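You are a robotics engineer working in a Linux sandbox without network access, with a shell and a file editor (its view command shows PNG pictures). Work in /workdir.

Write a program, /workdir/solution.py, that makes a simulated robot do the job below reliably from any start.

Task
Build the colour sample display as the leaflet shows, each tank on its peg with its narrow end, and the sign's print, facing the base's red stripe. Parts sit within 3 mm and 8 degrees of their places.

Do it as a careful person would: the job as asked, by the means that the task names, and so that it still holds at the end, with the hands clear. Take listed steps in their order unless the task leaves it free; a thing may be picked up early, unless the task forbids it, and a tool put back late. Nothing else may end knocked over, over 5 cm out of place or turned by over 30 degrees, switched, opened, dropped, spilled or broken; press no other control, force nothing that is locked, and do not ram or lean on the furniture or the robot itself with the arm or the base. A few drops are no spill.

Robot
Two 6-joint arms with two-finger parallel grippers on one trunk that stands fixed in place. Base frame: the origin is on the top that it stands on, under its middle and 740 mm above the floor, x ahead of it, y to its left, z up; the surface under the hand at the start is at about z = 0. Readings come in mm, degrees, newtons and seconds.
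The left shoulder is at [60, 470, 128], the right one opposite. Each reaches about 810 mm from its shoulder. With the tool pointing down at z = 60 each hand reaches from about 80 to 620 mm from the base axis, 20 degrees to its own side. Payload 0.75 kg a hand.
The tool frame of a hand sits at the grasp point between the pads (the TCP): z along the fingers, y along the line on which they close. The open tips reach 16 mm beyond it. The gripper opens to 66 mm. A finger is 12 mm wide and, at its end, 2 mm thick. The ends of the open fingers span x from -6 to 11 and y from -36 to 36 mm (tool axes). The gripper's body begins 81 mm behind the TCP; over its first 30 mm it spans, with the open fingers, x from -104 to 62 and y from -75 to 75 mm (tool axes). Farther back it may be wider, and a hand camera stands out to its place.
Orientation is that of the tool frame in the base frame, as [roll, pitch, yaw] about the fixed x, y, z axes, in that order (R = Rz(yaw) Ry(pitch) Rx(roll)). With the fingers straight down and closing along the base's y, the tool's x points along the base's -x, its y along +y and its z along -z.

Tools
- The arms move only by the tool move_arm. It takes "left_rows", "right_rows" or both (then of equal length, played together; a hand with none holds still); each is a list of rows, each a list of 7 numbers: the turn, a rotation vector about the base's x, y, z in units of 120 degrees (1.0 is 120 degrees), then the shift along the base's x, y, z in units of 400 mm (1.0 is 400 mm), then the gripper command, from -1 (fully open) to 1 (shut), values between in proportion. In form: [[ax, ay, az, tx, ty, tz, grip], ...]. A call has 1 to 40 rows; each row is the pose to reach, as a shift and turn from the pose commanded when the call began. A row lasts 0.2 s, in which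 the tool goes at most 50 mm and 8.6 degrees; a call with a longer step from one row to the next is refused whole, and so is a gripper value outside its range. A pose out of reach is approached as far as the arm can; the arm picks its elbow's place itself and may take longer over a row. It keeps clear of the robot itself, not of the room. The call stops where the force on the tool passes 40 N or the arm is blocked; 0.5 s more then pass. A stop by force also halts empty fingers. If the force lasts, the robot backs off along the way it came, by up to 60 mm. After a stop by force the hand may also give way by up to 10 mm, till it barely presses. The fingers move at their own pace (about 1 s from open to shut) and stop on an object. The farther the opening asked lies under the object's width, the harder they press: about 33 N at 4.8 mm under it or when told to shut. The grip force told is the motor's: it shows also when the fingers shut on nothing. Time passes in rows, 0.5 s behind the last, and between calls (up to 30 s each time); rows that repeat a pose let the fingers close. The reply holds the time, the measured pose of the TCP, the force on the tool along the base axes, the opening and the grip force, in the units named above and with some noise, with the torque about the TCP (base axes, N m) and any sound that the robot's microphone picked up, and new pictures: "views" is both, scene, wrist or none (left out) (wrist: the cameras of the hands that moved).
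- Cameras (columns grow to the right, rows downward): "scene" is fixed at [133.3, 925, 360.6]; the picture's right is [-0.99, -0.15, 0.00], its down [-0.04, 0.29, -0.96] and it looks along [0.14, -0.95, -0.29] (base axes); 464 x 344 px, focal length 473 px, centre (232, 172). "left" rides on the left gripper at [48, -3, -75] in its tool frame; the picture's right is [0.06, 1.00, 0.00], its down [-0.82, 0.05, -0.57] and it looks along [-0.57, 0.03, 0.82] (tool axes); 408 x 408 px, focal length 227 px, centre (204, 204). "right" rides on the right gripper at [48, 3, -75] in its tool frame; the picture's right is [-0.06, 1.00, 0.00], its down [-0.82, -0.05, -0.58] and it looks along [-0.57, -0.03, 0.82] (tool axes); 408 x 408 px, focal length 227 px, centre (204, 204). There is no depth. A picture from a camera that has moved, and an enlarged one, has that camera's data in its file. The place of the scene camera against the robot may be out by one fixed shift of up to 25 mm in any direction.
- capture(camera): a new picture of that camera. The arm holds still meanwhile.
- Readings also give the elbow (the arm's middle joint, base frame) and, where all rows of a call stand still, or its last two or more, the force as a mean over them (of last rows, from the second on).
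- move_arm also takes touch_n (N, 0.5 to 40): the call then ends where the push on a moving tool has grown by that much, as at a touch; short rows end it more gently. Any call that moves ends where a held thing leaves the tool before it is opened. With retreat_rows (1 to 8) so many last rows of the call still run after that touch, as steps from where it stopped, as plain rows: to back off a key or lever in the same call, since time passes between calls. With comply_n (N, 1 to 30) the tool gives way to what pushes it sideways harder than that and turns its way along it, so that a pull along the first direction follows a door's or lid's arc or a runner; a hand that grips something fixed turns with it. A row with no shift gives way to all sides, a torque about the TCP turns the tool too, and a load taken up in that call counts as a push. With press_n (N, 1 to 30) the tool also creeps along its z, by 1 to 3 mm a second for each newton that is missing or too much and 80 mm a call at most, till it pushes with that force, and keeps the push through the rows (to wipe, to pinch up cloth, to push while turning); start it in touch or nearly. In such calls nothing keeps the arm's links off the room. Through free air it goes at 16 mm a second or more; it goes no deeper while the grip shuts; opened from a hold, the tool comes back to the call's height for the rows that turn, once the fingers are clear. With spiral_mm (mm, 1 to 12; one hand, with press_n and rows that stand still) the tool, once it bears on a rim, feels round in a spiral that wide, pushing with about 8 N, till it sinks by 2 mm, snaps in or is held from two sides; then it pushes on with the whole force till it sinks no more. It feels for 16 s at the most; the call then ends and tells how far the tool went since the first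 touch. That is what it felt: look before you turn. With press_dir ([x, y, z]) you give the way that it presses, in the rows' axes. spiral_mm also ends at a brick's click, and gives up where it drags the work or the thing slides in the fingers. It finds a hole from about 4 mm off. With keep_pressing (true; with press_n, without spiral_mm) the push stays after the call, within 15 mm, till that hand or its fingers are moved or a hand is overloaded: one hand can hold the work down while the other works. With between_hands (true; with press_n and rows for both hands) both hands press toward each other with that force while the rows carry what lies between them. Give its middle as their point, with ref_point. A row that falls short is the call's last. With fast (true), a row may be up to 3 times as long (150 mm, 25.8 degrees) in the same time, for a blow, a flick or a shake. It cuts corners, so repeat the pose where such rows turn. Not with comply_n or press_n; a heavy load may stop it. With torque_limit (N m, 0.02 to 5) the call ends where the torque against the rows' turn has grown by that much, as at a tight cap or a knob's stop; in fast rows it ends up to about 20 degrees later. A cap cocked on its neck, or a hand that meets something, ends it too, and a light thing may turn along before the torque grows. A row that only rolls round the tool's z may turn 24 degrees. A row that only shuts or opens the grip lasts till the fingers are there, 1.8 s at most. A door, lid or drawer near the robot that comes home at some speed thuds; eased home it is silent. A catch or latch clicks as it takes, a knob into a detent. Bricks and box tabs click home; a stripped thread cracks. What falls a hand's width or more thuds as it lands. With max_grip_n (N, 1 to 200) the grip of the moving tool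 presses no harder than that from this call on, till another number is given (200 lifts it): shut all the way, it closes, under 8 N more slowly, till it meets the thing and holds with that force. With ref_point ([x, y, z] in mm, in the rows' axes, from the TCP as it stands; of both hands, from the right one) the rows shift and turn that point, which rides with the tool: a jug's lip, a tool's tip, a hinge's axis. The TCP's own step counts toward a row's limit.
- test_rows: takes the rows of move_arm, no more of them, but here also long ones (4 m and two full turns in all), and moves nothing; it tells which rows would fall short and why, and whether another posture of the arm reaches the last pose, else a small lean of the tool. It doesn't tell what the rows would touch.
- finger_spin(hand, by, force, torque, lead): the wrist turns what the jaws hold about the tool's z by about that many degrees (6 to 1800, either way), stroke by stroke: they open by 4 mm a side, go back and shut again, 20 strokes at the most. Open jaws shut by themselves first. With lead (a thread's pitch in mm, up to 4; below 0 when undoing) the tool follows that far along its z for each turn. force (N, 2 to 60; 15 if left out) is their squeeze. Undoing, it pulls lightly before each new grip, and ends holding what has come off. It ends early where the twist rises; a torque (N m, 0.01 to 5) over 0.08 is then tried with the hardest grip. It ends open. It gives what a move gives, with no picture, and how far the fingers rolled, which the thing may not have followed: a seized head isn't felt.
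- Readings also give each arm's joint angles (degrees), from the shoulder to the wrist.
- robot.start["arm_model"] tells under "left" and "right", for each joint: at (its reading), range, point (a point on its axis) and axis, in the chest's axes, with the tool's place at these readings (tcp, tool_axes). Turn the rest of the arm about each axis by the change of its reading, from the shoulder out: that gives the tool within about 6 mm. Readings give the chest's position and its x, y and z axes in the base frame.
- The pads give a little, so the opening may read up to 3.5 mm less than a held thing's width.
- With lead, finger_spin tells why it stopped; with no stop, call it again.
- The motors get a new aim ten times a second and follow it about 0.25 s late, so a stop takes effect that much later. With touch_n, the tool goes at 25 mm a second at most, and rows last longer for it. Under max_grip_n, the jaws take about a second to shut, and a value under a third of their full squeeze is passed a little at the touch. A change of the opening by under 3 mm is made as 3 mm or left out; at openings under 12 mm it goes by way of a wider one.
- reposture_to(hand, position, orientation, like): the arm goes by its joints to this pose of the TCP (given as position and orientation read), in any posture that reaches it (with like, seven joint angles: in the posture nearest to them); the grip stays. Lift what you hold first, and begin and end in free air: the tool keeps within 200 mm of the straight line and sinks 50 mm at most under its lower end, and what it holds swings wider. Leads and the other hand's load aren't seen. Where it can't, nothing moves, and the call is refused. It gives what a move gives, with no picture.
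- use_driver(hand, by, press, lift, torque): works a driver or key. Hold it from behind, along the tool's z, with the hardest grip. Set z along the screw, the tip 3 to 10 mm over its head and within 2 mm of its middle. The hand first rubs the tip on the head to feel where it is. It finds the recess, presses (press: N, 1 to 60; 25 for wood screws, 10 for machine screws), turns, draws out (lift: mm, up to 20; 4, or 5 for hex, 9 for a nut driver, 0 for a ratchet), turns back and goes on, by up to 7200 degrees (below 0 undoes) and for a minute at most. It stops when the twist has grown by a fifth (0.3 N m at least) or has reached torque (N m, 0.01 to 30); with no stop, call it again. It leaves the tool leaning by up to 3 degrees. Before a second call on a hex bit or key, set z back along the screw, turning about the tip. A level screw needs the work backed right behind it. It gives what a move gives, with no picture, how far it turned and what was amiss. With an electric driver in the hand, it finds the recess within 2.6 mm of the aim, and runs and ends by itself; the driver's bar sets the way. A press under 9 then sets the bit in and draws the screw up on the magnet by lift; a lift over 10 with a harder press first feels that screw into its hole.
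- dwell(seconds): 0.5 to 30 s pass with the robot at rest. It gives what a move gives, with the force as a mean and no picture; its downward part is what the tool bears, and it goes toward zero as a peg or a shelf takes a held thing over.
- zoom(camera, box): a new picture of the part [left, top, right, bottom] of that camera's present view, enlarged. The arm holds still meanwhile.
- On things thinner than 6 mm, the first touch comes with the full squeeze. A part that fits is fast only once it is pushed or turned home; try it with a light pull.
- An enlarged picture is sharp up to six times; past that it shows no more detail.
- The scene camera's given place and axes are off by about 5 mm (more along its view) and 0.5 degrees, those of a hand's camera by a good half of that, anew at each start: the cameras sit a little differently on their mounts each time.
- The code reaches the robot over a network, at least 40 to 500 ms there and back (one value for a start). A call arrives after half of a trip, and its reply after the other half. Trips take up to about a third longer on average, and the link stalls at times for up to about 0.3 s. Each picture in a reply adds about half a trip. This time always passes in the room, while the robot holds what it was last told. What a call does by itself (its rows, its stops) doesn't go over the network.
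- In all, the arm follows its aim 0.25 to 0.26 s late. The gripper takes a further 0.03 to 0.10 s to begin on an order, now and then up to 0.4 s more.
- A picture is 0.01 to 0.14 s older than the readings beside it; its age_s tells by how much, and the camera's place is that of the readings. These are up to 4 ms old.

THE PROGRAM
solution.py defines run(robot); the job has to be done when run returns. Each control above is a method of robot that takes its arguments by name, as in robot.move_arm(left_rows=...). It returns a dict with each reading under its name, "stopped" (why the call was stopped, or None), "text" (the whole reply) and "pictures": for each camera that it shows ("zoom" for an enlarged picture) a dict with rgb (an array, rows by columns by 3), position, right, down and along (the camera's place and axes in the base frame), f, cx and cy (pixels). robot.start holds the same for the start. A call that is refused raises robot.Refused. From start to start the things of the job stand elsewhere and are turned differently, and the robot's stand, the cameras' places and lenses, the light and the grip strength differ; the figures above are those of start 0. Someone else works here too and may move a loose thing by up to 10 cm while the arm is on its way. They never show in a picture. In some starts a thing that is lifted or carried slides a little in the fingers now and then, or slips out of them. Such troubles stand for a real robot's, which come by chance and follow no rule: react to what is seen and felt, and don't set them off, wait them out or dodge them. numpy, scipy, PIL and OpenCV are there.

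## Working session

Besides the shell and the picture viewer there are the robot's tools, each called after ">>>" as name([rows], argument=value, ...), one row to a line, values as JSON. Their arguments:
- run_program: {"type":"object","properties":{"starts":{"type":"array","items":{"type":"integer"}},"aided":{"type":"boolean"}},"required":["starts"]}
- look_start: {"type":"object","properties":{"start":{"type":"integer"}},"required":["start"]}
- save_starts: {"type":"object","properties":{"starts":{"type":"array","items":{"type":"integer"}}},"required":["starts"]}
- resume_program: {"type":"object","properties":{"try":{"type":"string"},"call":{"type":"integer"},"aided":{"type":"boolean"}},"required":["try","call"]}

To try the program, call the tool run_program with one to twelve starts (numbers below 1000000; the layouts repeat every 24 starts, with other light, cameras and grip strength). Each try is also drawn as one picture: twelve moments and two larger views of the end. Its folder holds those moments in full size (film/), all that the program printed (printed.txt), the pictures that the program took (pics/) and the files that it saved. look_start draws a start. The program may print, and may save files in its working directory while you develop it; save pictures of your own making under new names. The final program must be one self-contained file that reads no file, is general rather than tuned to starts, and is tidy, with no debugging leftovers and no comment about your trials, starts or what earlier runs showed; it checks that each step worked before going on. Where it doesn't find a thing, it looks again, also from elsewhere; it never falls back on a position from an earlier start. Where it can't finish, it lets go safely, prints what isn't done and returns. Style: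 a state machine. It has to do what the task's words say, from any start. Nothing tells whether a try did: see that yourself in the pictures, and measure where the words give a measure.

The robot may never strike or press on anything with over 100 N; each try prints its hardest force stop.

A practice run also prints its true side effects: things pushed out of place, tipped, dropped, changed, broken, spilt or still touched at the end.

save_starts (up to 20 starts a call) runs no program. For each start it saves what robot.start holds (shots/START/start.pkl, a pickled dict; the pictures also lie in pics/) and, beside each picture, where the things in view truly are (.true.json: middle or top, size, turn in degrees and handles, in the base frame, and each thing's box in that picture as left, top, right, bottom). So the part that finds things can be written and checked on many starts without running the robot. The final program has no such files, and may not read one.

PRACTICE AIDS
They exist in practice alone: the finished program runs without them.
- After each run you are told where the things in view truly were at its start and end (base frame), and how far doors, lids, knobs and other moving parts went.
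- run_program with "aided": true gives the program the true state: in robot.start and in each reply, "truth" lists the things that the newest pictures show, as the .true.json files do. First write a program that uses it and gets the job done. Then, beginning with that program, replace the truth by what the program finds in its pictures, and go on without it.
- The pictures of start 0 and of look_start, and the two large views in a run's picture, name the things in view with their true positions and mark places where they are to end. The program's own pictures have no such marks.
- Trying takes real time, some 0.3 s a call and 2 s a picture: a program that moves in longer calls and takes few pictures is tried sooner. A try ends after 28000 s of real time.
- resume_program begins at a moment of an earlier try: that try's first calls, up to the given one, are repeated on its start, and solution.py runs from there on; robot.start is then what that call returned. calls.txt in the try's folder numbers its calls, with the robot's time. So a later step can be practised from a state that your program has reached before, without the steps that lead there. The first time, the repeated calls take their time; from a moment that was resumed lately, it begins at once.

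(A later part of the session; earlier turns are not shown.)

```bash
cd /workdir; cat src/c_fit.py src/d_arm.py
```

```text
# ----------------------------------------------------------------------------------------------
# Pictures, and fitting a known shape to their edges
# ----------------------------------------------------------------------------------------------
BINS = 8
POINTS_ALIKE = 6  # so many neighbours along an edge share their error


def sample(image, uv):
    uv = uv.astype(np.float32)
    return cv2.remap(image, uv[..., 0], uv[..., 1], cv2.INTER_CUBIC, borderMode=cv2.BORDER_REPLICATE)


class Camera:
    """An arm's camera at the joint vector q: its pose T, and as blind what the robot itself hides."""

    def __init__(self, arm, q, picture=None):
        picture = picture or arm.robot.start['pictures'][arm.name]
        self.arm, self.q, self.f = arm, q, picture['f']
        self.stance = arm.opening, arm.other.q, arm.other.opening
        self.centre = np.array([picture['cx'], picture['cy']]) - 0.5
        self.size = np.array(picture['rgb'].shape[1::-1])
        self.follow_calibration()

    def follow_calibration(self):
        self.T = self.arm.camera_at(self.q)
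        self.blind = cv2.dilate(self.mask(self.arm.covers(self.q, *self.stance)), np.ones((5, 5), np.uint8))

    @property
    def eye(self):
        return self.T[:3, 3]

    def moved(self, M):
        camera = copy.copy(self)
        camera.T = M @ self.T
        return camera

    def project(self, points):
        local = (np.asarray(points, float) - self.eye) @ self.T[:3, :3]
        return local[..., :2] / np.maximum(local[..., 2:], 1e-2) * self.f + self.centre

    def mask(self, solids):
        """The pixels that these convex solids, given by their corners, take up."""
        mask = np.zeros(self.size[::-1], np.uint8)
        for corners in solids:
            depth = (corners - self.eye) @ self.T[:3, 2] - 4
            front, behind = corners[depth > 0], corners[depth <= 0]
            if len(front):
                share = depth[depth > 0, None] / (depth[depth > 0, None] - depth[depth <= 0])
                cuts = front[:, None] + share[..., None] * (behind - front[:, None])
                uv = np.clip(self.project(np.vstack([front, cuts.reshape(-1, 3)])), -30000, 30000)
                cv2.fillConvexPoly(mask, cv2.convexHull(np.round(uv).astype(np.int32)), 1)
        return mask

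    def jacobian(self, points, origin):
        """How the pixels of points move when their body is nudged about origin: (n, 2, 6)."""
        local = (points - self.eye) @ self.T[:3, :3]
        axes, depth = self.T[:3, :3].T, local[:, 2, None, None]
        shift = self.f / depth * (axes[:2] - local[:, :2, None] / depth * axes[2])
        return np.concatenate([np.cross((points - origin)[:, None], shift) * RAD, shift], 2)

    def rays(self, uv):
        xy = (np.asarray(uv, float) - self.centre) / self.f
        return np.concatenate([xy, np.ones(xy.shape[:-1] + (1,))], -1) @ self.T[:3, :3].T

    def on_plane(self, uv, height):
        rays = self.rays(uv)
        return self.eye + rays * ((height - self.eye[2]) / np.minimum(rays[..., 2:], -1e-3))

    def sees(self, points, margin=4):
        uv = self.project(points)
        inside = ((uv >= margin) & (uv <= self.size - 1 - margin)).all(-1)
        u, v = np.moveaxis(np.where(inside[..., None], uv, 0).round().astype(int), -1, 0)
        return inside & (self.blind[v, u] == 0) & ((points - self.eye) @ self.T[:3, 2] > 10)


class View(Camera):
    """A camera with the picture that it has just taken."""

    def __init__(self, arm, picture):
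        super().__init__(arm, arm.q, picture)
        self.rgb = picture['rgb']
        self.image = cv2.GaussianBlur(16 * np.sqrt(self.rgb.astype(np.float32) + 6), (0, 0), 0.8)
        gx, gy = (cv2.Sobel(self.image, cv2.CV_32F, *d) / 8 for d in ((1, 0), (0, 1)))
        strongest = (gx ** 2 + gy ** 2).argmax(2)[..., None]
        self.gx, self.gy = (np.take_along_axis(g, strongest, 2)[..., 0] for g in (gx, gy))
        self.noise = max(0.35, float(np.percentile(np.hypot(self.gx, self.gy), 35)))
        self.distances = self.hues = self.shade = None

    def edge_distances(self):
        """Per direction of its normal, the distance to the nearest edge: (weak/strong, BINS, rows, cols)."""
        if self.distances is None:
            direction = np.arctan2(self.gy, self.gx) / np.pi * BINS
            gx, gy = (self.gx * 64).astype(np.int16), (self.gy * 64).astype(np.int16)
            self.distances = np.empty((2, BINS) + self.blind.shape, np.uint8)
            for level, limit in enumerate((1.0 + 2 * self.noise, 4.5 + 2 * self.noise)):
                edges = (cv2.Canny(gx, gy, 48 * limit, 64 * limit, L2gradient=True) > 0) & (self.blind == 0)
                for k in range(BINS):
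                    mine = edges & (abs((direction - k + BINS / 2) % BINS - BINS / 2) < 0.9)
                    distance = cv2.distanceTransform((~mine).astype(np.uint8), cv2.DIST_L2, 5)
                    self.distances[level, k] = 4 * np.minimum(distance, 63)
        return self.distances

    def edges_across(self, uv, normals, reach):
        """Along each normal: where the likeliest edge within reach lies, and how clear it is (0..1)."""
        steps = np.arange(-reach - 1, reach + 1.01, 0.5)
        along = normals[:, None] * steps[:, None] + uv[:, None]
        side = normals[:, None, ::-1] * [-2, 2]
        profile = sum(sample(self.image, along + k * side) for k in (-1, 0, 1)) / 3
        slope = np.linalg.norm(profile[:, 2:] - profile[:, :-2], axis=2)
        middle, steps = slope[:, 1:-1], steps[2:-2]
        peaks = (middle >= slope[:, 2:]) & (middle > slope[:, :-2])
        best = (peaks * np.sqrt(middle) * np.exp(-(steps / (0.75 * reach)) ** 2)).argmax(1)
        rows = np.arange(len(uv))
        a, b, c = (slope[rows, best + k] for k in range(3))
        offset = steps[best] + np.clip(0.25 * (a - c) / (a - 2 * b + c - 1e-9), -0.25, 0.25)
        floor = 0.8 + 2 * self.noise
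        return offset, peaks[rows, best] * np.clip((b - floor) / (1.5 * floor), 0, 1)


def unhidden(points, eye, bodies):
    """Which points can be seen from eye past the solids of the bodies, given as (shape, pose)."""
    clear = np.ones(len(points), bool)
    for shape, T in bodies:
        back = inv(T)
        local, origin = apply(back, points), apply(back, eye)
        ways = unit(local - origin)
        aside = np.linalg.norm(np.cross(ways, shape.middle - origin), axis=1)
        close = np.flatnonzero(clear & (aside < norm(shape.box[0] - shape.middle)))
        local = local[close]
        near = local @ shape.planes[:, :, :3].reshape(-1, 3).T + shape.planes[:, :, 3].ravel() + 0.1
        near = near.reshape((len(local),) + shape.planes.shape[:2])
        far = shape.planes[:, :, :3] @ origin + shape.planes[:, :, 3] + 0.1
        crossing = near / (near - far + 1e-12)
        enter = np.where(near > far, crossing, 0).max(2, initial=0)
        leave = np.where(near < far, crossing, 1).min(2, initial=1)
        clear[close] = ~(enter < leave).any(1)
    return clear


def outline(view, shape, T, others, spacing):
    """The shape's edge points that the view should show, in the shape's frame, with their normals there."""
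    points, tangents = shape.edge_points(view, T, spacing)
    world = apply(T, points)
    keep = np.flatnonzero(view.sees(world))
    keep = keep[unhidden(world[keep], view.eye, [(shape, T), *others])]
    along = view.project(world[keep] + 0.01 * tangents[keep] @ T[:3, :3].T) - view.project(world[keep])
    return points[keep], unit(along[:, ::-1] * [-1, 1])


class Fit:
    """A fitted pose T, its covariance, and the share of the expected edge points that were found.

    loose is the nudge against which the fewest of the expected points were found, and weakest their share.
    """

    def __init__(self, T, covariance, agreement, loose=None, weakest=1.0):
        self.T, self.covariance, self.loose, self.weakest = T, covariance, loose, weakest
        self.found = float(agreement.sum())
        self.quality, self.score = self.found / (len(agreement) + 4), 2 * self.found - len(agreement)


def edge_misses(view, shape, T, others, reach, origin):
    """For each point of the outline: how a nudge about origin moves it, how far off its edge lies, and how clearly."""
    points, normals = outline(view, shape, T, others, 4)
    if not len(points):
        return np.zeros((0, 6)), np.zeros(0), np.zeros(0)
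    world = apply(T, points)
    return (np.einsum('ni,nij->nj', normals, view.jacobian(world, origin)),
            *view.edges_across(view.project(world), normals, reach))


def robust_step(misses, information, away, reach):
    """One Gauss-Newton step that disregards stray edges, its Hessian, and how well each point then agrees."""
    J, offset, weight = map(np.concatenate, zip(*misses))
    step = np.zeros(len(away))
    for scale in np.geomspace(reach, reach / 4, 5):
        robust = weight / (1 + ((offset - J @ step) / scale) ** 2) ** 2
        hessian = (J.T * robust) @ J + information
        step = np.linalg.solve(hessian, J.T @ (robust * offset) - information @ away)
    return step, hessian, np.sqrt(weight) * np.exp(-((offset - J @ step) / 1.3) ** 4)


def information_of(spread):
    return np.linalg.inv(spread.T @ spread + 1e-6 * np.eye(6))


def refine(views, shape, T, prior, spread, others=(), reaches=(5, 3, 2, 2)):
    """Draws the outline onto the edges next to it, tied loosely to the prior pose."""
    for reach in reaches:
        misses = [edge_misses(view, shape, T, others, reach, T[:3, 3]) for view in views]
        step, hessian, agreement = robust_step(misses, information_of(spread), difference(T, prior), reach)
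        T = nudge(T, step)
    J, known = np.vstack([J for J, _, _ in misses]), information_of(spread)
    shares, ways = eigh((J.T * agreement) @ J + 20 * known, J.T @ J + 20 * known)
    loose = ways[:, 0] / np.sqrt(ways[:, 0] @ known @ ways[:, 0])
    return Fit(T, np.linalg.inv(hessian), agreement, loose, shares[0])


def relate(sightings, spreads, x, origin, reaches):
    """Refines several small motions x about origin at once, each tied to nought by its spread.

    A sighting is (view, shape, pose, what may hide it, the sign with which each motion shifts it in that view).
    Returns the motions, their covariance, and for each sighting how well its points agree.
    """
    information = POINTS_ALIKE * block_diag(*map(information_of, spreads))
    for reach in reaches:
        misses = []
        for view, shape, T, others, signs in sightings:
            J, *seen = edge_misses(view, shape, motion(signs @ x, origin) @ T, others, reach, origin)
            misses.append((np.kron(signs, J), *seen))
        step, hessian, agreement = robust_step(misses, information, x.ravel(), reach)
        x = x + step.reshape(x.shape)
    ends = np.cumsum([len(J) for J, _, _ in misses])
    return x, POINTS_ALIKE * np.linalg.inv(hessian), np.split(agreement, ends[:-1])


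def search(views, shape, T, spread, others, rng):
    """A few well-separated poses within the spread at which the outline meets edges of its direction."""
    probes, across = [], []
    for view in views:
        points, normals = outline(view, shape, T, others, 4)
        pick = rng.permutation(len(points))[:300 // len(views)]
        if len(pick):
            world = apply(T, points[pick])
            direction = np.round(np.arctan2(normals[pick, 1], normals[pick, 0]) / np.pi * BINS).astype(int) % BINS
            probes.append((view, view.project(world), view.jacobian(world, T[:3, 3]) @ spread.T, direction))
            across.append(np.einsum('ni,nij->nj', normals[pick], probes[-1][2]))
    if not probes:
        return [T]
    flow, across = np.concatenate([probe[2] for probe in probes]).reshape(-1, len(spread)), np.vstack(across)
    metric = flow.T @ flow / len(across)
    gains, modes = np.linalg.eigh(metric)
    gains = np.sqrt(np.maximum(gains, 1e-9))
    leverage = (across * np.linalg.solve(across.T @ across + 30 * np.eye(len(spread)), across.T).T).sum(1)
    weights = (0.25 / len(across) + 0.25 * leverage / (leverage.sum() + 1e-9)).astype(np.float32)

    def score(z, blur):
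        closeness = np.exp(-0.5 * (np.arange(256) / 4 / blur) ** 2).astype(np.float32)
        marks = []
        for view, uv, J, direction in probes:
            moved = (z @ J.reshape(-1, len(spread)).T).reshape(len(z), -1, 2) + uv + 0.5
            u, v = (np.clip(moved[..., k], 0, view.size[k] - 1).astype(int) for k in range(2))
            marks.append(closeness[view.edge_distances()[:, direction, v, u]].sum(0))
        return np.hstack(marks) @ weights - 0.006 * (z ** 2).sum(1)

    def leaders(z, blur, count):
        z, chosen = z[np.argsort(-score(z, blur))], []
        while len(z) and len(chosen) < count:
            chosen.append(z[0])
            gap = z - z[0]
            z = z[((gap @ metric) * gap).sum(1) > (1.2 * blur) ** 2]
        return np.array(chosen)

    blur = np.clip(gains[-1] / 2.5, 1.5, 12)
    z = leaders(np.vstack([np.zeros(len(spread)), 1.2 * rng.standard_normal((1500, len(spread)))]), blur, 12)
    for blur in np.geomspace(blur, 1.2, 6):
        jitter = rng.standard_normal((len(z), 70, len(spread))) * np.minimum(0.55 * blur / gains, 0.5)
        z = leaders(np.vstack([z, (z[:, None] + jitter @ modes.T).reshape(-1, len(spread))]), blur, 10)
    values = score(z, blur)
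    return [nudge(T, x) for x in z[values > values[0] - 0.12][:4] @ spread]


def locate(views, shape, T, spread, others=(), enough=0.8):
    """The best fit of the shape within the spread round T."""
    def merit(fit):
        away = difference(fit.T, T)
        return fit.quality + 0.1 * fit.weakest - 0.002 * away @ information_of(spread) @ away

    def improved(fit, centre, ways):
        starts = search(views, shape, centre, ways, others, rng)
        return max([fit] + [refine(views, shape, start, T, spread, others, (4, 2, 2)) for start in starts], key=merit)

    best, rng = refine(views, shape, T, T, spread, others), np.random.default_rng(0)
    if best.quality < enough:
        best = improved(best, T, spread)
    if best.quality < enough:
        best = improved(best, best.T, spread / 2)
    if best.weakest < 0.4:
        best = improved(best, best.T, 3 * best.loose[None])
    return best


# ----------------------------------------------------------------------------------------------
# The arms: kinematics, calibration, and moving soft joints precisely
# ----------------------------------------------------------------------------------------------
UPPER_ARM, FOREARM, HAND = np.array([59.55, 0, 300]), 300.0, 199.8
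LOW, HIGH = np.array([-60, -42, 21, -100, 14, -171]), np.array([115, 72, 164, 100, 122, 171])
PARKED = np.array([14.0, -22, 100, 0, 102, 0])
SAG = np.array([0, 0.16, 0.10, 0.6, 0.2, 0.1])
TRAIL = np.array([0.31, 0.6, 0.45, 0.15, 0.16, 0.4])
FRICTION = np.array([0.25, 0.58, 0.33, 0.05, 0.08, 0.18])
MOST_SLACK, MOST_TURN = np.array([0.5, 2.0, 0.9, 0.6, 0.4, 0.4]), 0.7
TOUCH_FORCE, PRESS_FORCE = 2.0, 7.0
< truncated lines 296-318 >
...icture['right'], picture['down'], picture['along']], float).T)
    return pose(picture['position'], u @ vt)


def line(A, B, step=12.0):
    """Poses from A (left out) to B along a straight line."""
    x = difference(B, A)
    count = int(max(norm(x[3:]) / step, norm(x[:3]) / 5)) + 1
    return np.array([nudge(A, x * (k + 1) / count) for k in range(count)])


class Arm:
    """One arm. Joint vectors q are as the motors read them; poses are true ones, after calibration."""

    def __init__(self, robot, name):
        self.robot, self.name = robot, name
        self.side = 1 if name == 'right' else -1
        self.shoulder = np.array(robot.start['arm_model'][name]['point'][1]) + robot.start['chest position']
        self.errors, self.slop = np.zeros(len(ERROR_SPREAD)), UNCALIBRATED_SLOP
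        self.read(robot.start)
        picture = robot.start['pictures'][name]
        self.nominal_mount = inv(self.forward(self.q)) @ camera_pose(picture)
        self.f, self.pixels = picture['f'], len(picture['rgb'])
        self.aim, self.grip = self.resting_aim(self.q), -1.0
        self.other = self.wood = self.part = self.hold = self.grasp = self.way_out = None

    # Kinematics. These take one pose or joint vector, or an array of them.
    def frames(self, q):
        """The frames of the upper arm, the forearm and the tool."""
        q = np.asarray(q).T
        upper = pose(self.shoulder, rz(self.side * q[0]) @ ry(q[1]))
        fore = upper @ pose(UPPER_ARM, ry(q[2]))
        wrist = fore @ pose(FOREARM * Z, rz(self.side * q[3]) @ ry(q[4]) @ rz(self.side * q[5]))
        return upper, fore, wrist @ pose(HAND * Z)

    def forward(self, q):
        return self.frames(q)[2]

    def inverse(self, T):
        x, y, z = (T[..., :3, 3] - HAND * T[..., :3, 2] - self.shoulder).T
        upper, bend = norm(UPPER_ARM), np.arctan2(UPPER_ARM[0], UPPER_ARM[2])
        cosine = (x ** 2 + y ** 2 + z ** 2 - upper ** 2 - FOREARM ** 2) / (2 * upper * FOREARM)
        elbow, waist = np.arccos(np.clip(cosine, -1, 1)), np.arctan2(y, x)
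        lift = np.arctan2(np.hypot(x, y), z) - np.arctan2(FOREARM * np.sin(elbow), upper + FOREARM * np.cos(elbow))
        M = ry(-(lift + elbow) / RAD) @ rz(-waist / RAD) @ T[..., :3, :3]
        return np.degrees([self.side * waist, lift - bend, elbow + bend,
                           self.side * np.arctan2(M[..., 1, 2], M[..., 0, 2]), np.arccos(np.clip(M[..., 2, 2], -1, 1)),
                           self.side * np.arctan2(M[..., 2, 1], -M[..., 2, 0])]).T

    def loads(self, q):
        """Roughly the torque of the arm's own weight on each joint, in N m."""
        upper, fore, tool = self.frames(q)
        elbow, wrist = fore[..., :3, 3], tool[..., :3, 3] - HAND * tool[..., :3, 2]
        outward = np.cross(upper[..., :3, 1], Z)
        twist = 0.9 * np.cross(Z, tool[..., :3, :3] @ [-10, 0, 100])
        about_elbow = (1.35 * (wrist - elbow) * outward + twist * upper[..., :3, 1]).sum(-1)
        about_shoulder = about_elbow + 2.28 * ((elbow - self.shoulder) * outward).sum(-1)
        axes = self.side * fore[..., :3, 2], unit(np.cross(fore[..., :3, 2], tool[..., :3, 2]))
        return 9.81e-3 * np.array([0 * about_elbow, about_shoulder, about_elbow,
                                   *((twist * axis).sum(-1) for axis in axes), 0 * about_elbow]).T

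    def resting_aim(self, q):
        return q - SAG * self.loads(q)

    def true_joints(self, q, errors=None):
        """The errors: the camera's mount (6), the joints' offsets (6), their flex under load (4), a shift (3)."""
        errors = self.errors if errors is None else errors
        return q + errors[6:12] + np.r_[0, errors[12:16], 0] * (self.loads(q) - [0, 8, 4, 0, 0, 0])

    def true_frames(self, q, errors=None):
        errors = self.errors if errors is None else errors
        return [pose(errors[16:]) @ T for T in self.frames(self.true_joints(q, errors))]

    def tool_at(self, q):
        return self.true_frames(q)[2]

    def camera_at(self, q, errors=None):
        errors = self.errors if errors is None else errors
        return self.true_frames(q, errors)[2] @ nudge(self.nominal_mount, errors[:6])

    def joints_for(self, T):
        q = self.inverse(pose(-self.errors[16:]) @ T)
        return 2 * q - self.true_joints(q)

    def room(self, T):
        """How many degrees the tightest joint has to spare at this pose; negative if out of reach."""
        q = self.inverse(pose(-self.errors[16:]) @ T) - self.errors[6:12]
        return np.minimum(q - LOW, HIGH - q).min(-1)

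    @property
    def tool(self):
        return self.tool_at(self.q)

    @property
    def mount(self):
        return nudge(self.nominal_mount, self.errors[:6])

    def box_round(self, points):
        """The square of the camera's picture that holds the points, or None if that is nearly all of it."""
        local = apply(inv(self.camera_at(self.q)), points)
        uv = np.clip(local[:, :2] / np.maximum(local[:, 2:], 1) * self.f + self.pixels / 2, 0, self.pixels)
        half = int(max(np.ptp(uv, axis=0).max() / 2 + 8, self.pixels / 12))
        u, v = np.clip((uv.min(0) + uv.max(0)) / 2, half, self.pixels - half).astype(int).tolist()
        return [u - half, v - half, u + half, v + half] if half < 0.45 * self.pixels else None

    # The room that the arm takes up
    def bodies(self, q=None, opening=None):
        """Its links as (shape, pose), the fingers first."""
        *links, tool = self.true_frames(self.q if q is None else q)
        return hand_bodies(tool, self.opening if opening is None else opening) + [
            (shape, T) for (shape, _), T in zip(LINKS, links)]

    def covers(self, q, opening, other_q, other_opening):
        """The solids of the robot that may be in this arm's picture."""
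        bodies = self.bodies(q, opening)
        return [apply(T, solid) for shape, T in bodies[:2] + bodies[3:] + self.other.bodies(other_q, other_opening)
                for solid in shape.solids]

    def spheres(self, qs, opening, load=None):
        """For each joint vector, spheres (x, y, z, radius) over the arm and the points that its hand carries."""
        upper, fore, tool = self.true_frames(qs)
        sets = [(tool, hand_spheres(opening, load) + (0, 0, 0, self.slop)), (fore, LINKS[1][1]), (upper, ELBOW_SPHERES)]
        return np.concatenate([placed(T, spheres) for T, spheres in sets], 1)

    def own_gaps(self, qs, opening, load=None):
        """For each joint vector, the room between the hand with its load and the arm's own foot and upper arm."""
        upper, _, tool = self.frames(qs)
        x, y, z, radius = (placed(tool, GUARD_SPHERES) - (*self.shoulder[:2], 0, 0)).T
        foot = np.hypot(np.maximum(np.hypot(x, y) - GUARD_DRUM[0], 0), np.maximum(z - GUARD_DRUM[1], 0)) - radius
        spheres = placed(inv(upper) @ tool, hand_spheres(opening, load))
        return np.minimum(foot.min(0), gaps(spheres, [(LINKS[0][0], np.eye(4))]))

    # Moving
    def read(self, reply):
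        R = Rotation.from_euler('xyz', reply[self.name + '_orientation'], degrees=True).as_matrix()
        self.q = self.inverse(pose(reply[self.name + '_position'], R))
        self.opening, self.force = reply[self.name + '_opening'], np.array(reply[self.name + '_wrist_force'])

    def send(self, aims, **options):
        """One call through these joint aims."""
        steps = difference(self.forward(aims), self.forward(self.aim)) / ([120] * 3 + [400] * 3)
        rows = [[*map(float, step), self.grip] for step in steps]
        try:
            reply = self.robot.move_arm(**{self.name + '_rows': rows}, **options)
        except self.robot.Refused as refusal:
            raise Setback(str(refusal))
        self.aim = aims[-1]
        trouble = reply['stopped'] or next((reply[key] for key in reply if 'out of reach' in key), None)
        for arm in (self, self.other):
            arm.read(reply)
            if trouble:
                arm.aim = arm.resting_aim(arm.q)
        if trouble:
            raise Setback(trouble)

    def rows_through(self, aims, speed):
        """Aims along the same way, one row apart at this speed, easing in and out."""
        fine = np.vstack([np.linspace(a, b, int(abs(b - a).max() / 4) + 1, endpoint=False)
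                          for a, b in zip(aims, aims[1:])] + [aims[-1:]])
        poses = self.forward(fine)
        steps = difference(poses[1:], poses[:-1])
        cost = np.maximum(np.linalg.norm(steps[:, :3], axis=1) / ROW_TURN,
                          np.linalg.norm(steps[:, 3:], axis=1) / (ROW_SHIFT * speed))
        run = np.r_[0, np.cumsum(cost + 1e-6)]
        ends = np.cumsum(np.r_[0.5, np.ones(int(run[-1] + 0.15)), 0.35])
        return np.array([np.interp(ends / ends[-1] * run[-1], run, joint) for joint in fine.T]).T

    def follow(self, targets, speed=1.0):
        """Moves through joint targets in free air, allowing for sag and friction."""
        way = np.vstack([self.q, targets])
        heading = np.clip(np.diff(way, axis=0) / 0.3, -1, 1)
        rows = self.rows_through(np.vstack([self.aim, self.resting_aim(way[1:]) + TRAIL * heading]), speed)
        for first in range(0, len(rows), MAX_ROWS):
            self.send(rows[first:first + MAX_ROWS])
        rest = self.resting_aim(self.q)
        sliding = (abs(heading[-1]) == 1) & (abs(self.q - way[0]) > 1)
        self.aim = np.where(sliding, (self.aim + rest + TRAIL * heading[-1]) / 2, self.aim)
        self.aim = np.clip(self.aim, rest - 1.3 * TRAIL, rest + 1.3 * TRAIL)

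    def go(self, T, speed=1.0):
        """Moves the tool along a straight line."""
        way = line(self.tool, T)
        if self.room(way).min() < -3:
            raise Setback('out of reach')
        self.follow(self.joints_for(way), speed)

    def creep(self, T, keys, touching=False):
        """One small step that brings the key points (tool axes) to where T has them, sparing joints a reversal."""
        def measure(P):
            points = apply(P, keys) * (1, 1, 0.5) / np.sqrt(len(keys))
            return np.r_[points.ravel(), 0.8 / RAD * P[:3, :3].ravel()]

        if touching:
            turn = difference(T, self.tool)[:3]
            T = motion(np.r_[turn * min(MOST_TURN / norm(turn) - 1, 0), 0, 0, 0], apply(T, keys).mean(0)) @ T
        now = measure(self.tool)
        J = np.array([(measure(P) - now) / 0.01 for P in self.tool_at(self.q + 0.01 * np.eye(6))]).T
        slack, free = self.aim - self.resting_aim(self.q), np.ones(6, bool)
        for _ in range(3):
            step = np.linalg.solve(J.T @ J * np.outer(free, free) + 0.1 * np.eye(6), free * (J.T @ (measure(T) - now)))
            free &= (step * slack >= 0) | (abs(step) * np.linalg.norm(J, axis=0) > 0.4)
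        step = step * free * min(1, 5 / (abs(step).max() + 1e-9))
        step += np.sign(step) * np.maximum(FRICTION - slack * np.sign(step), 0)
        if touching:
            step += np.clip(slack, -MOST_SLACK, MOST_SLACK) - slack
        self.send(self.rows_through(np.array([self.aim, self.aim + step]), 0.25))
        if not touching:
            rest = self.resting_aim(self.q)
            self.aim = np.clip(self.aim, rest - 1.5 * FRICTION, rest + 1.5 * FRICTION)

    def misses(self, T, keys, up):
        """How far the key points are aside from where T has them, as vectors, and how far above."""
        errors = apply(self.tool, keys) - apply(T, keys)
        return errors - np.outer(errors @ up, up), (errors @ up).mean()

    def settle(self, T, keys, up, tolerance):
        """Creeps down onto T, against the direction up, or until it is borne. Returns how far off the keys end."""
        free = max(self.force @ up, 3)
        for steps_left in range(9, -1, -1):
            aside, above = self.misses(T, keys, up)
            aside = np.linalg.norm(aside, axis=1).max()
            there = aside < tolerance * (1 + 0.4 * (steps_left < 5)) and -2.5 < above < 1.5
            if there or not steps_left or self.force @ up > free + PRESS_FORCE:
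                return max(aside, abs(above))
            height = max(above - max(2, 0.55 * above), 0 if aside < 1.5 * tolerance else 1.2)
            self.creep(shifted(T, height * up), keys)

    def press(self, T, keys):
        """Creeps down to T until something bears the hand, giving way to what guides it from the side."""
        first, free, stalls = self.misses(T, keys, Z)[1], np.clip(self.force[2], 3, 7), 0
        for _ in range(16):
            aside, above = self.misses(T, keys, Z)
            if above < -1.5 or stalls == 2 or self.force[2] > free + PRESS_FORCE:
                break
            inside = first - above > 5
            given = inside * aside.mean(0) / max(norm(aside.mean(0)), 1)
            self.creep(shifted(T, given + max(above - (3.5 if inside else 2.2), -2.5) * Z), keys, touching=True)
            borne = above - self.misses(T, keys, Z)[1] < 0.6 and self.force[2] > free + TOUCH_FORCE
            stalls = stalls + 1 if borne else 0

    def relax(self):
        """Takes the push off whatever the hand bears on."""
        rest = self.resting_aim(self.q)
        self.send(self.rows_through(np.array([self.aim, np.clip(self.aim, rest - FRICTION, rest + FRICTION)]), 0.25))

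    def set_opening(self, opening):
        grip = float(np.clip(1 - 2 * opening / MAX_OPENING, -1, 1))
        if grip != self.grip:
            self.grip = grip
            self.send(self.aim[None])

    def grips(self, width):
        """Whether the shut fingers have something of that width between them."""
        return self.grip == 1 and abs(self.opening + 1 - width) < min(0.47 * width, 3.5)


def hand_bodies(tool, opening):
    mirror = np.diag([1.0, -1, 1])
    return [(ONE_FINGER, tool @ pose(side * opening / 2 * Y, R)) for side, R in ((-1, mirror), (1, np.eye(3)))] + [
        (HAND_BODY, tool)]


def hand_spheres(opening, load=None):
    points = np.vstack(fingers_at(opening, FINGER_SKIN) + ([] if load is None else [load]))
    return np.vstack([HAND_SPHERES, np.c_[points, np.zeros(len(points))]])


def placed(poses, spheres):
    radii = np.broadcast_to(spheres[:, 3:], (len(poses), len(spheres), 1))
    return np.concatenate([apply(poses, spheres[:, :3]), radii], 2)


def gaps(spheres, bodies, most=30.0):
    """For each set of spheres, the least distance to the bodies, up to most."""
    flat = spheres.reshape(-1, 4)
    least = np.full(len(flat), most)
    low, high = (flat[:, :3] + side * (flat[:, 3:] + most) for side in (-1, 1))
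    low, high = np.ascontiguousarray(low.T), np.ascontiguousarray(high.T)
    for shape, T in bodies:
        box = apply(T, shape.box)
        near = np.flatnonzero(((low < box.max(0)[:, None]) & (high > box.min(0)[:, None])).all(0))
        if len(near):
            distances = shape.distances(apply(inv(T), flat[near, :3])) - flat[near, 3]
            least[near] = np.minimum(least[near], distances)
    return least.reshape(spheres.shape[:2]).min(1)


def heights(spheres):
    return (spheres[..., 2] - spheres[..., 3]).min(1)
```

```bash
cd /workdir; sed -n 10,36p src/d_arm.py; cat src/e_find.py src/f_cell.py src/g_calibrate.py
```

```text
TRAIL = np.array([0.31, 0.6, 0.45, 0.15, 0.16, 0.4])
FRICTION = np.array([0.25, 0.58, 0.33, 0.05, 0.08, 0.18])
MOST_SLACK, MOST_TURN = np.array([0.5, 2.0, 0.9, 0.6, 0.4, 0.4]), 0.7
TOUCH_FORCE, PRESS_FORCE = 2.0, 7.0
ERROR_SPREAD = np.r_[[0.35] * 3, [2.5] * 3, 1.2, 0.6, 0.6, 3.5, 2, 2, 0.06, 0.2, 0.3, 0.3, [3.5] * 3]
UNCALIBRATED_SLOP, MAX_OPENING = 25.0, 66.0
ROW_SHIFT, ROW_TURN, MAX_ROWS = 38.0, 8.0, 40


class Setback(Exception):
    """A step could not be made or did not work."""


class DisplayMoved(Setback):
    """The display does not show where it stood."""


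class RackMoved(Setback):
    """A part does not show where it stood in the rack."""


class BadHold(Setback):
    """The part can't be fitted as it is held."""


def camera_pose(picture):
    u, _, vt = np.linalg.svd(np.array([picture['right'], picture['down'], picture['along']], float).T)


# ----------------------------------------------------------------------------------------------
# Finding things by their colour. Hues are log(red/green) and log(blue/green), relative to the table's wood.
# ----------------------------------------------------------------------------------------------
HUES = {'wood': (0.02, -0.03), 'grey': (-0.15, 0.27), 'blue': (-0.40, 0.80), 'purple': (0.25, 0.85),
        'red': (0.85, 0.33), 'orange': (0.52, -0.38), 'yellow': (0.05, -0.85), 'green': (-0.78, -0.17),
        'teal': (-0.90, 0.32)}
SHADES = {'black': (-9, -0.35), 'white': (-0.3, 9), 'pale': (-0.6, 9)}


def tones(rgb):
    logs = np.log(cv2.GaussianBlur(rgb.astype(np.float32), (0, 0), 1) + 8)
    return np.dstack([logs[..., 0] - logs[..., 1], logs[..., 2] - logs[..., 1], logs.mean(2)])


def wood_tone(views):
    """How the table looks to the camera that took these views."""
    pixels = np.vstack([tones(view.rgb)[::3, ::3][view.blind[::3, ::3] == 0] for view in views])
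    wood = np.median(pixels[abs(pixels[:, 0] - pixels[:, 1] - 0.55) < 0.33], axis=0)
    for _ in range(3):
        wood = np.median(pixels[np.linalg.norm(pixels[:, :2] - wood[:2], axis=1) < 0.12], axis=0)
    return wood


def coloured(view, colour):
    """The view's pixels of that colour."""
    if view.hues is None:
        tone = tones(view.rgb) - view.arm.wood
        hues = np.array(list(HUES.values()), np.float32)
        view.hues = (np.clip(tone[..., :2], (-0.9, -0.75), 0.9) @ hues.T - (hues ** 2).sum(1) / 2).argmax(2).astype(np.uint8)
        view.shade = tone[..., 2]
    if colour == 'printed':
        return ~coloured(view, 'wood')
    if colour in SHADES:
        return coloured(view, 'grey') & (view.shade > SHADES[colour][0]) & (view.shade < SHADES[colour][1])
    return view.hues == list(HUES).index(colour)


def lying(shape, *turns):
    """The poses in which the shape, so turned, rests on the table with its middle over the origin."""
    return [pose(-R @ shape.middle * (1, 1, 0) - (shape.corners @ R[2]).min() * Z, R) for R in turns]


def probes(shape, section, step, count=40):
    """Points on the shape and just round it, in the plane of its broadest section."""
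    steps = np.arange(-70, 71) * step
    points = apply(section, grid(steps, steps, [0]))
    solid = (shape.distances(points) < 0).reshape(len(steps), -1).astype(np.uint8)
    order = np.random.default_rng(0).permutation(len(points))
    inward, outward = (cv2.distanceTransform(mask, cv2.DIST_L2, 3).ravel()[order] for mask in (solid, 1 - solid))
    points = points[order]
    return (np.vstack([points[inward > 3.5][:15], points[(inward > 1.5) & (inward < 3.5)][:count - 15]]),
            points[(outward > 2) & (outward < 4.5)][:count])


class Kind:
    """How a shape is found: its probes, the poses in which it may rest, and how far off a find may be."""

    def __init__(self, shape, inside_and_around, rests, turn, shift, two_ways=False, area=TABLE):
        self.shape, (self.inside, self.around), self.rests = shape, inside_and_around, np.array(rests)
        self.turn, self.shift = np.broadcast_to(turn, 3), np.broadcast_to(shift, 3)
        self.two_ways, self.area = two_ways, area

    def spread(self, T):
        return play(T, self.turn, self.shift, pose(apply(T, self.shape.middle), level(T)))

    def ways_round(self, T):
        """T, and T turned round if the colour's patch doesn't tell the two apart."""
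        middle = pose(apply(T, self.inside.mean(0)))
        return [T, middle @ HALF_TURN @ inv(middle) @ T][:1 + self.two_ways]

    def upsets(self, T):
        """Other ways up in which the shape may lie about there after a fall."""
        return []

    def merit(self, fit):
        return fit.score


class ShelfKind(Kind):
    def upsets(self, T):
        return [T @ pose(-6 * Z, rx(180))]


class TankKind(Kind):
    """A tank is hunted as if it stood. It may also lie on its side or its back, with its narrow end dipping."""

    def spread(self, T):
        if tilt_of(T) < 45:
            return super().spread(T)
        return play(T, (4, 10, 12), (4, 4, 0.8), pose(apply(T, TANK.middle), level(T)))

    def upsets(self, T):
        rests = lying(TANK, np.eye(3), *(rx(8) @ ry(side * roll) for roll in (102, 132, 165) for side in (-1, 1)))
        return [P @ rest for P in self.ways_round(pose(apply(T, TANK.middle) * (1, 1, 0), level(T))) for rest in rests]

    def merit(self, fit):
        return fit.quality + 0.04 * (tilt_of(fit.T) < 45)


def hunt(views, kind, colour, things, rng):
    """Poses at which the kind covers pixels of the colour and no more, as (contrast, pose)."""
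    area, maps = kind.area, []
    for view in views:
        mine = coloured(view, colour)
        hidden = view.mask([solid for thing in things for solid in thing.solids()])
        alike = view.mask([solid for thing in things for solid in thing.solids(colour)])
        unknown = (view.blind | cv2.dilate(alike, np.ones((5, 5), np.uint8)) | hidden & ~mine) > 0
        mine = cv2.morphologyEx((mine & ~unknown).astype(np.uint8), cv2.MORPH_OPEN, np.ones((2, 2), np.uint8))
        pixels = np.argwhere(mine)[:, ::-1]
        spots, rays = view.on_plane(pixels, 20), unit(view.rays(pixels))
        rays = rays[((spots[:, :2] > area[0]) & (spots[:, :2] < area[1])).all(1) & (rays[:, 2] < -0.5)]
        if len(rays) > 12:
            layers = cv2.GaussianBlur(np.dstack([mine, ~unknown]).astype(np.float32), (0, 0), 1.2)
            layers[[0, -1]] = layers[:, [0, -1]] = 0
            maps.append((view, layers, np.c_[np.broadcast_to(view.eye, rays.shape), rays]))
    if not maps:
        return []
    seeds = np.vstack([seeds for _, _, seeds in maps])

    def contrast(poses):
        points = apply(poses, np.vstack([kind.inside, kind.around])).astype(np.float32)
        sums = 0
        for view, layers, _ in maps:
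            local = (points - view.eye.astype(np.float32)) @ view.T[:3, :3].astype(np.float32)
            scale = np.float32(view.f) / np.maximum(local[..., 2], 1)
            u, v = (local[..., k] * scale + np.float32(view.centre[k]) for k in range(2))
            sums = sums + cv2.remap(layers, u, v, cv2.INTER_LINEAR)
        inside, around = (part.mean(1) for part in np.split(sums, [len(kind.inside)], 1))
        return inside[:, 0] / (inside[:, 1] + 0.25) - around[:, 0] / (around[:, 1] + 0.05)

    def leaders(poses, count):
        poses = poses[((poses[:, :2, 3] > area[0]) & (poses[:, :2, 3] < area[1])).all(1)]
        poses, chosen = poses[np.argsort(-contrast(poses))] if len(poses) else poses, []
        while len(poses) and len(chosen) < count:
            chosen.append(poses[0])
            alike = (poses[:, :3, :3] * poses[0, :3, :3]).sum((1, 2)) > 1 + 2 * np.cos(30 * RAD)
            poses = poses[~alike | (np.linalg.norm(poses[:, :3, 3] - poses[0, :3, 3], axis=1) > 0.4 * size)]
        return np.array(chosen).reshape(-1, 4, 4)

    count, size, middle = 4000, norm(kind.shape.box[0] - kind.shape.middle), pose(kind.shape.middle)
    poses = pose(R=rz(rng.uniform(-180, 180, count))) @ rng.choice(kind.rests, count)
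    points = np.einsum('nij,nj->ni', poses[:, :3], np.c_[rng.choice(kind.inside, count), np.ones(count)])
    eyes, rays = np.split(rng.choice(seeds, count), 2, 1)
    poses = shifted(poses, eyes + rays * (points - eyes)[:, 2:] / rays[:, 2:] - points)
    reach = np.r_[[6 * kind.turn[:2].min()] * 2, 60, size, size, 4 * kind.shift[2]]
    for step in np.geomspace(0.3, 0.02, 10):
        best = leaders(poses, 12)
        poses = np.repeat(best @ middle, 50, 0)
        jitter = step * reach * rng.standard_normal((len(poses), 6)) * rng.random((len(poses), 1))
        poses = np.vstack([best, nudge(poses, jitter) @ inv(middle)])
    poses = leaders(poses, 6)
    return list(zip(contrast(poses), poses)) if len(poses) else []


def on_leaflet(xs, ups):
    return apply(pose((0, 1, 2), rx(55)), grid(xs, ups, [0]))


def stock_kind(shape):
    """The parts in the rack are found together, by the sign's colour."""
    return Kind(shape, [apply(IN_RACK[2], points) for points in probes(SIGN, pose(R=rx(90)), 2.5)],
                [pose(RACK_TOP * Z)], (0.5, 0.5, 2), (6, 6, 1), True)


STRIPE = rectangle(0, -78.6, 0.5, 129, 6)
KINDS = {kind.shape: kind for kind in (
    Kind(BASE, probes(BASE, pose(-5 * Z), 3), [pose(BASE_TOP * Z)], (0.2, 0.2, 3), (6, 6, 0.7), True),
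    Kind(LEAFLET, (on_leaflet((-198, -180, -90, 0, 90, 180, 198), (12, 35, 80, 150)), np.vstack([
        on_leaflet((-226, 226), (0, 15, 30, 50, 75)), grid(range(-200, 201, 40), [-13], [0])])),
        [pose((0, -95, 0))], (0.5, 0.2, 4), (12, 9, 1.5), area=np.array([(400, -300), (800, 300)])),
    ShelfKind(SHELF, probes(SHELF, pose(-3 * Z), 2.5),
              [pose(6 * Z), pose(22 * Z), pose(15 * Z, ry(5)), pose(20 * Z, rx(17))], (7, 3, 2), (5, 4, 4)),
    Kind(PANEL, probes(PANEL, pose(R=ry(90)), 2, 120), lying(PANEL, *ry([-90, -78, 78, 90]))
         + [shifted(T, RACK_TOP * Z) for T in lying(PANEL, *ry([-90, -57, -38, -22, 22, 38, 57, 90]))], 6, 6),
    Kind(SIGN, probes(SIGN, pose(R=rx(90)), 2), lying(SIGN, rx(90), rx(-90)), 3, 4),
    TankKind(TANK, probes(TANK, pose(11 * Z), 1.6), [np.eye(4)], (0.3, 0.3, 10), (4, 4, 0.25), True))}


# ----------------------------------------------------------------------------------------------
# The work cell: what stands where, getting about in it, and looking at it
# ----------------------------------------------------------------------------------------------
MARGIN, FLOOR_MARGIN = 16.0, 45.0
UNSEEN_TABLE = solid_shape(grid((-60, 800), (-700, 900), (0, 110)), grid((580, 900), (260, 900), (0, 320)))
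UNSEEN_LEAFLET = solid_shape(np.vstack([grid((460, 800), (-270, 320), [0]), grid((645, 800), (-270, 320), [270])]))
POSTER_ROLLS = grid((-165, 0), (930, 1500), (0, 320))
WALLS = solid_shape(grid((0, 200), (-200, 2000), (0, 900)), grid((-2000, 200), (-200, 0), (0, 900)), POSTER_ROLLS)
CLUTTER = solid_shape(grid((150, 900), (0, 600), (0, 80)))
NEAREST_CORNER = np.array([735.0, -580, 0])


class Thing:
    """Something on the table. T is None while its pose is unknown; it was picked from source, and last known near."""

    def __init__(self, name, shape, colour, T=None):
        self.name, self.shape, self.colour, self.T = name, shape, colour, T
        self.kind, self.holder, self.place, self.seated = KINDS.get(shape), None, None, False
        self.source = self.near = None

    @property
    def body(self):
        return self.shape, self.T if self.holder is None else self.holder.tool @ inv(self.holder.grasp)

    def solids(self, colour=None):
        """Its solids; given a colour, only those that may show it."""
        shape, T = self.body
        if colour in (None, 'printed', *SHADES) and shape is not RACK or self.colour in ('printed', colour):
            return [apply(T, solid) for solid in shape.solids]
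        return [apply(T, STRIPE)] * (shape is BASE and colour == 'red')


class Cell:
    """Both arms and what is known of the things."""

    def __init__(self, robot):
        self.robot = robot
        self.arms = self.left, self.right = Arm(robot, 'left'), Arm(robot, 'right')
        self.left.other, self.right.other = self.right, self.left
        self.base, self.rack = Thing('base', BASE, 'black'), Thing('rack', RACK, 'wood')
        self.leaflet, self.sign = Thing('leaflet', LEAFLET, 'printed'), Thing('sign', SIGN, 'teal')
        self.panels = [Thing('side panel', PANEL, 'pale') for _ in range(2)]
        self.shelves = [Thing('shelf', SHELF, 'white') for _ in range(2)]
        self.tanks = [Thing(colour + ' tank', TANK, colour) for colour in UPPER_ROW + LOWER_ROW]
        self.parts = self.panels + self.shelves + self.tanks + [self.sign]
        places = ([(x, 9, 0) for x in SLOTS] + [(0, -36, 36), (0, 28, 74)]
                  + [(x, y, z) for y, z in ((28, 74), (-36, 36)) for x in PEGS] + [(0, 70, 76)])
        for part, place in zip(self.parts, places):
            part.place = pose(place)
        self.things = [self.base, self.rack, self.leaflet] + self.parts
        self.walls = Thing('walls', WALLS, 'printed', pose(NEAREST_CORNER))
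        self.room = [Thing('fixtures', FIXTURES, 'printed', np.eye(4)), self.walls]
        self.rng = np.random.default_rng(0)

    @property
    def racked(self):
        """The parts that have not been taken from the rack, with their poses in it."""
        return {part: P for part, P in zip(self.panels + [self.sign], IN_RACK) if part.source is None}

    def free_arms(self, point):
        """The arms that hold nothing, the nearest to the point first."""
        return sorted((arm for arm in self.arms if arm.part is None), key=lambda arm: norm(arm.shoulder - point))

    def move_display(self, T):
        self.base.T = T
        for part in self.parts:
            if part.seated:
                part.T = T @ part.place

    def bodies(self, *skip):
        return [thing.body for thing in self.things if thing.T is not None and thing not in skip]

    def known(self, *skip):
        """The room and the things that have been located."""
        things = self.room + [thing for thing in self.things if thing.T is not None and thing not in skip]
        if self.rack.T is not None:
            things.append(Thing('clutter', CLUTTER, 'printed', pose((self.rack.T[1, 3] + 92) * Y)))
        return things

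    def obstacles(self, *skip):
        """All that is known, and whatever may be where nothing has been located yet."""
        unseen = [UNSEEN_TABLE] * (self.rack.T is None) + [UNSEEN_LEAFLET] * (self.leaflet.T is None)
        return [thing.body for thing in self.known(*skip)] + [(shape, np.eye(4)) for shape in unseen]

    def clearance(self, arm, qs, alone=False):
        """For each joint vector, the room round the arm and its load. MARGIN is enough to travel."""
        load = None if arm.part is None else apply(inv(arm.grasp), arm.part.shape.skin)
        spheres = arm.spheres(qs, arm.opening, load)
        room = np.minimum(gaps(spheres, self.obstacles(arm.part)), heights(spheres) * MARGIN / FLOOR_MARGIN)
        room = np.minimum(room, arm.own_gaps(qs, arm.opening, load))
        return room if alone else np.minimum(room, gaps(spheres, arm.other.bodies(), 60.0) / 2)

    # Getting about
    def passable(self, arm, a, b, ends):
        """Whether the straight way between two joint vectors is clear. Next to the route's ends, less room will do."""
        qs = np.linspace(a, b, int((abs(b - a) * LEVERS).sum() / 18) + 2)
        corners = apply(arm.forward(qs), HAND_REACH)
        need = MARGIN
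        for q, room in ends:
            away = np.linalg.norm(corners - apply(arm.forward(q), HAND_REACH), axis=2).max(1)
            need = np.minimum(need, room - 1.5 + 0.15 * np.maximum(away - 30, 0))
        return all((self.clearance(arm, qs[k::4]) >= need[k::4]).all() for k in (2, 0, 1, 3) if k < len(qs))

    def vias(self, arm, start, goal):
        """Joint vectors worth passing through: first those that lead up and away from the ends, then any."""
        def hoisted(q, angle):
            return q + angle * np.array([0, -1, 0, 0, 1, 0])

        yield goal
        for step in (1, 2, 3.5, 6):
            for q in (start, goal):
                tool = arm.tool_at(q)
                yield hoisted(q, 5 * step)
                yield from (arm.joints_for(T) for T in (shifted(tool, 35 * step * Z), tool @ pose(-35 * step * Z)))
                around = arm.joints_for(shifted(tool, 25 * step * unit(self.rng.standard_normal((24, 3)))))
                yield around[self.clearance(arm, around).argmax()]
            yield hoisted((start + goal) / 2, 7 * step)
        for _ in range(150):
            shares = np.clip(self.rng.normal(self.rng.random(), 0.4, 6), 0, 1)
            yield hoisted(start + (goal - start) * shares + self.rng.normal(0, 12, 6), self.rng.uniform(0, 35))

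    def route(self, arm, goal):
        """Joint vectors that lead to the goal through free air, or None. Ways are grown from both ends."""
        def extended(ways, q):
            nearest = sorted(ways, key=lambda way: effort(way[-1] - q))[:2]
            return next((way + [q] for way in nearest if self.passable(arm, way[-1], q, ends)), None)

        ends = list(zip((arm.q, goal), self.clearance(arm, np.array([arm.q, goal]))))
        trees = [[arm.q]], [[goal]]
        for q in self.vias(arm, arm.q, goal):
            out, back = (extended(ways, q if q is goal else np.clip(q, LOW + 2, HIGH - 2)) for ways in trees)
            if out and back:
                way, route = out + back[-2::-1], []
                while len(way) > 1:
                    k = next(k for k in range(len(way) - 1, 0, -1) if k == 1 or self.passable(arm, way[0], way[k], ends))
                    way = way[k:]
                    route.append(way[0])
                return route
            for ways, way in zip(trees, (out, back)):
                if way and q is not goal:
                    ways.append(way)
        return None

    def travel(self, arm, goal):
        """Takes the arm to a joint vector, after parking the other arm if that is in the way. False if it can't."""
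        if abs(goal - arm.q).max() < 1:
            return True
        crowded = gaps(arm.spheres(goal[None], MAX_OPENING), arm.other.bodies(), 60.0)[0] < 2 * MARGIN
        way = None if crowded and arm.other.part is None else self.route(arm, goal)
        if way is None and arm.other.part is None and abs(arm.other.q - PARKED).max() > 5:
            for q in self.route(arm.other, PARKED) or []:
                arm.other.follow(q[None])
            way = self.route(arm, goal)
        for q in way or []:
            arm.follow(q[None])
        return way is not None

    # Looking
    def look(self, arm, points=None):
        """A view from the arm's camera, enlarged round the points if any are given."""
        box = None if points is None else arm.box_round(points)
        if box is None:
            picture = self.robot.capture(camera=arm.name)['pictures'][arm.name]
        else:
            picture = self.robot.zoom(camera=arm.name, box=box)['pictures']['zoom']
        return View(arm, picture)

    def viewpoints(self, arm, targets, distances, count):
        """Free joint vectors from which the camera has one of the target points before it, at such a distance."""
        size = 3000
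        yaw, lean, roll = (self.rng.uniform(*limits, size) for limits in ((-180, 180), (-40, 65), (-35, 35)))
        R = upright(yaw, lean, roll)
        sight = R @ unit(np.array([-0.15, 0, 1]))
        eyes = self.rng.choice(targets, size) - sight * self.rng.uniform(*distances, (size, 1))
        tools = pose(eyes - R @ arm.mount[:3, 3], R)
        tools = tools[arm.room(tools) > 7][:3 * count]
        if not len(tools):
            return []
        qs = arm.joints_for(tools)
        qs = qs[np.argsort(effort(qs - arm.q) * self.rng.random(len(qs)))][:2 * count]
        return qs[self.clearance(arm, qs, alone=arm.other.part is None) >= MARGIN][:count]

    def go_to_best(self, arm, qs, worth):
        """Goes to the viewpoint whose camera is worth most, given the way there. False if none can be reached."""
        values = np.array([worth(Camera(arm, q)) / (1 + effort(q - arm.q) / 25) for q in qs])
        return any(values[k] > 0 and self.travel(arm, qs[k]) for k in np.argsort(-values)[:4])

    def look_from_best(self, arm, qs, worth, points=None):
        return self.look(arm, points) if self.go_to_best(arm, qs, worth) else None


def effort(turns):
    """Roughly the seconds that such turns of the joints take."""
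    return np.linalg.norm(turns * [1.2, 1.3, 1.1, 1, 1, 1], axis=-1) / 40


LEVERS = np.array([9.0, 10, 7, 4, 4, 2.5])
HAND_REACH = np.array([(-120, 0, 60), (120, 0, 60), (0, 78, -90), (0, -78, -90)])


# ----------------------------------------------------------------------------------------------
# Calibration: the base, seen from many postures, shows how the cameras and joints differ from their readings
# ----------------------------------------------------------------------------------------------
BASE_SPREAD = np.array([0.1, 0.1, 30, 100, 100, 0.5])
SIGHTING_NOISE = np.diag([0.07] * 3 + [0.35] * 3) ** 2
STRAY_FAULT = 5.0
Sighting = collections.namedtuple('Sighting', 'seen weight score')


class Calibration:
    """Estimates the errors of both arms and the base's pose; z holds them in units of their spreads."""

    def __init__(self, arms, base):
        self.arms, self.first_guess = arms, base
        self.z = np.zeros(2 * len(ERROR_SPREAD) + 6)
        self.covariance = np.eye(len(self.z))
        self.sightings, self.faults = {}, {}

    def base(self, z=None):
        return nudge(self.first_guess, (self.z if z is None else z)[-6:] * BASE_SPREAD)

    def errors(self, arm, z):
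        return z[:-6].reshape(2, -1)[self.arms.index(arm)] * ERROR_SPREAD

    def misses(self, arm, qs, seen):
        """How far the base, so seen at these joint vectors, is off its pose, and how that changes with z."""
        here, *near = (difference(arm.camera_at(qs, self.errors(arm, z)) @ seen, self.base(z))
                       for z in self.z + 0.01 * np.eye(len(self.z) + 1, len(self.z), -1))
        return here, 100 * np.stack(near - here, -1)

    def doubt(self, arm, qs):
        """For each joint vector, the covariance of where the base will appear."""
        J = self.misses(arm, qs, inv(arm.camera_at(qs)) @ self.base())[1]
        return J @ self.covariance @ np.swapaxes(J, 1, 2) + SIGHTING_NOISE

    def add(self, view, fit):
        """Takes in a sighting of the base, unless that view has given a better one."""
        if view not in self.sightings or fit.score > self.sightings[view].score:
            weight = np.linalg.cholesky(np.linalg.inv(fit.covariance + SIGHTING_NOISE)).T
            self.sightings[view] = Sighting(inv(view.T) @ fit.T, weight, fit.score)

    def agreement(self, arm):
        """By how many the arm's sightings that fit in outnumber its stray ones."""
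        return sum(1 if fault < STRAY_FAULT else -1 for view, fault in self.faults.items() if view.arm is arm)

    def solve(self):
        """Finds the z that most sightings agree on."""
        def settled(z, scales):
            for scale in scales:
                trust = 1 / (1 + (np.linalg.norm(faults + J @ (z - self.z), axis=1) / scale) ** 2) ** 2
                hessian = np.einsum('n,nki,nkj->ij', trust, J, J) + np.eye(len(z))
                z = np.linalg.solve(hessian, np.einsum('n,nki,nk->i', trust, J, J @ self.z - faults))
            sizes = np.linalg.norm(faults + J @ (z - self.z), axis=1)
            return (sizes ** 2 / (1 + (sizes / scales[-1]) ** 2)).sum() + z @ z, z, hessian, sizes

        groups = {arm: [view for view in self.sightings if view.arm is arm] for arm in self.arms}
        views = sum(groups.values(), [])
        weights = np.array([self.sightings[view].weight for view in views])
        for _ in range(3):
            faults, J = map(np.concatenate, zip(*(
                self.misses(arm, [view.q for view in own], [self.sightings[view].seen for view in own])
                for arm, own in groups.items() if own)))
            faults, J = np.einsum('nij,nj->ni', weights, faults), weights @ J
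            _, self.z, hessian, sizes = min((settled(self.z, np.geomspace(first, 1.2 * STRAY_FAULT, 12))
                                             for first in (1.2 * STRAY_FAULT, 100)), key=lambda result: result[0])
        self.covariance, self.faults = np.linalg.inv(hessian), dict(zip(views, sizes))
        for arm in self.arms:
            arm.errors = self.errors(arm, self.z)
            arm.slop = UNCALIBRATED_SLOP * np.clip(1 - self.agreement(arm) / 4, 0, 1)
```

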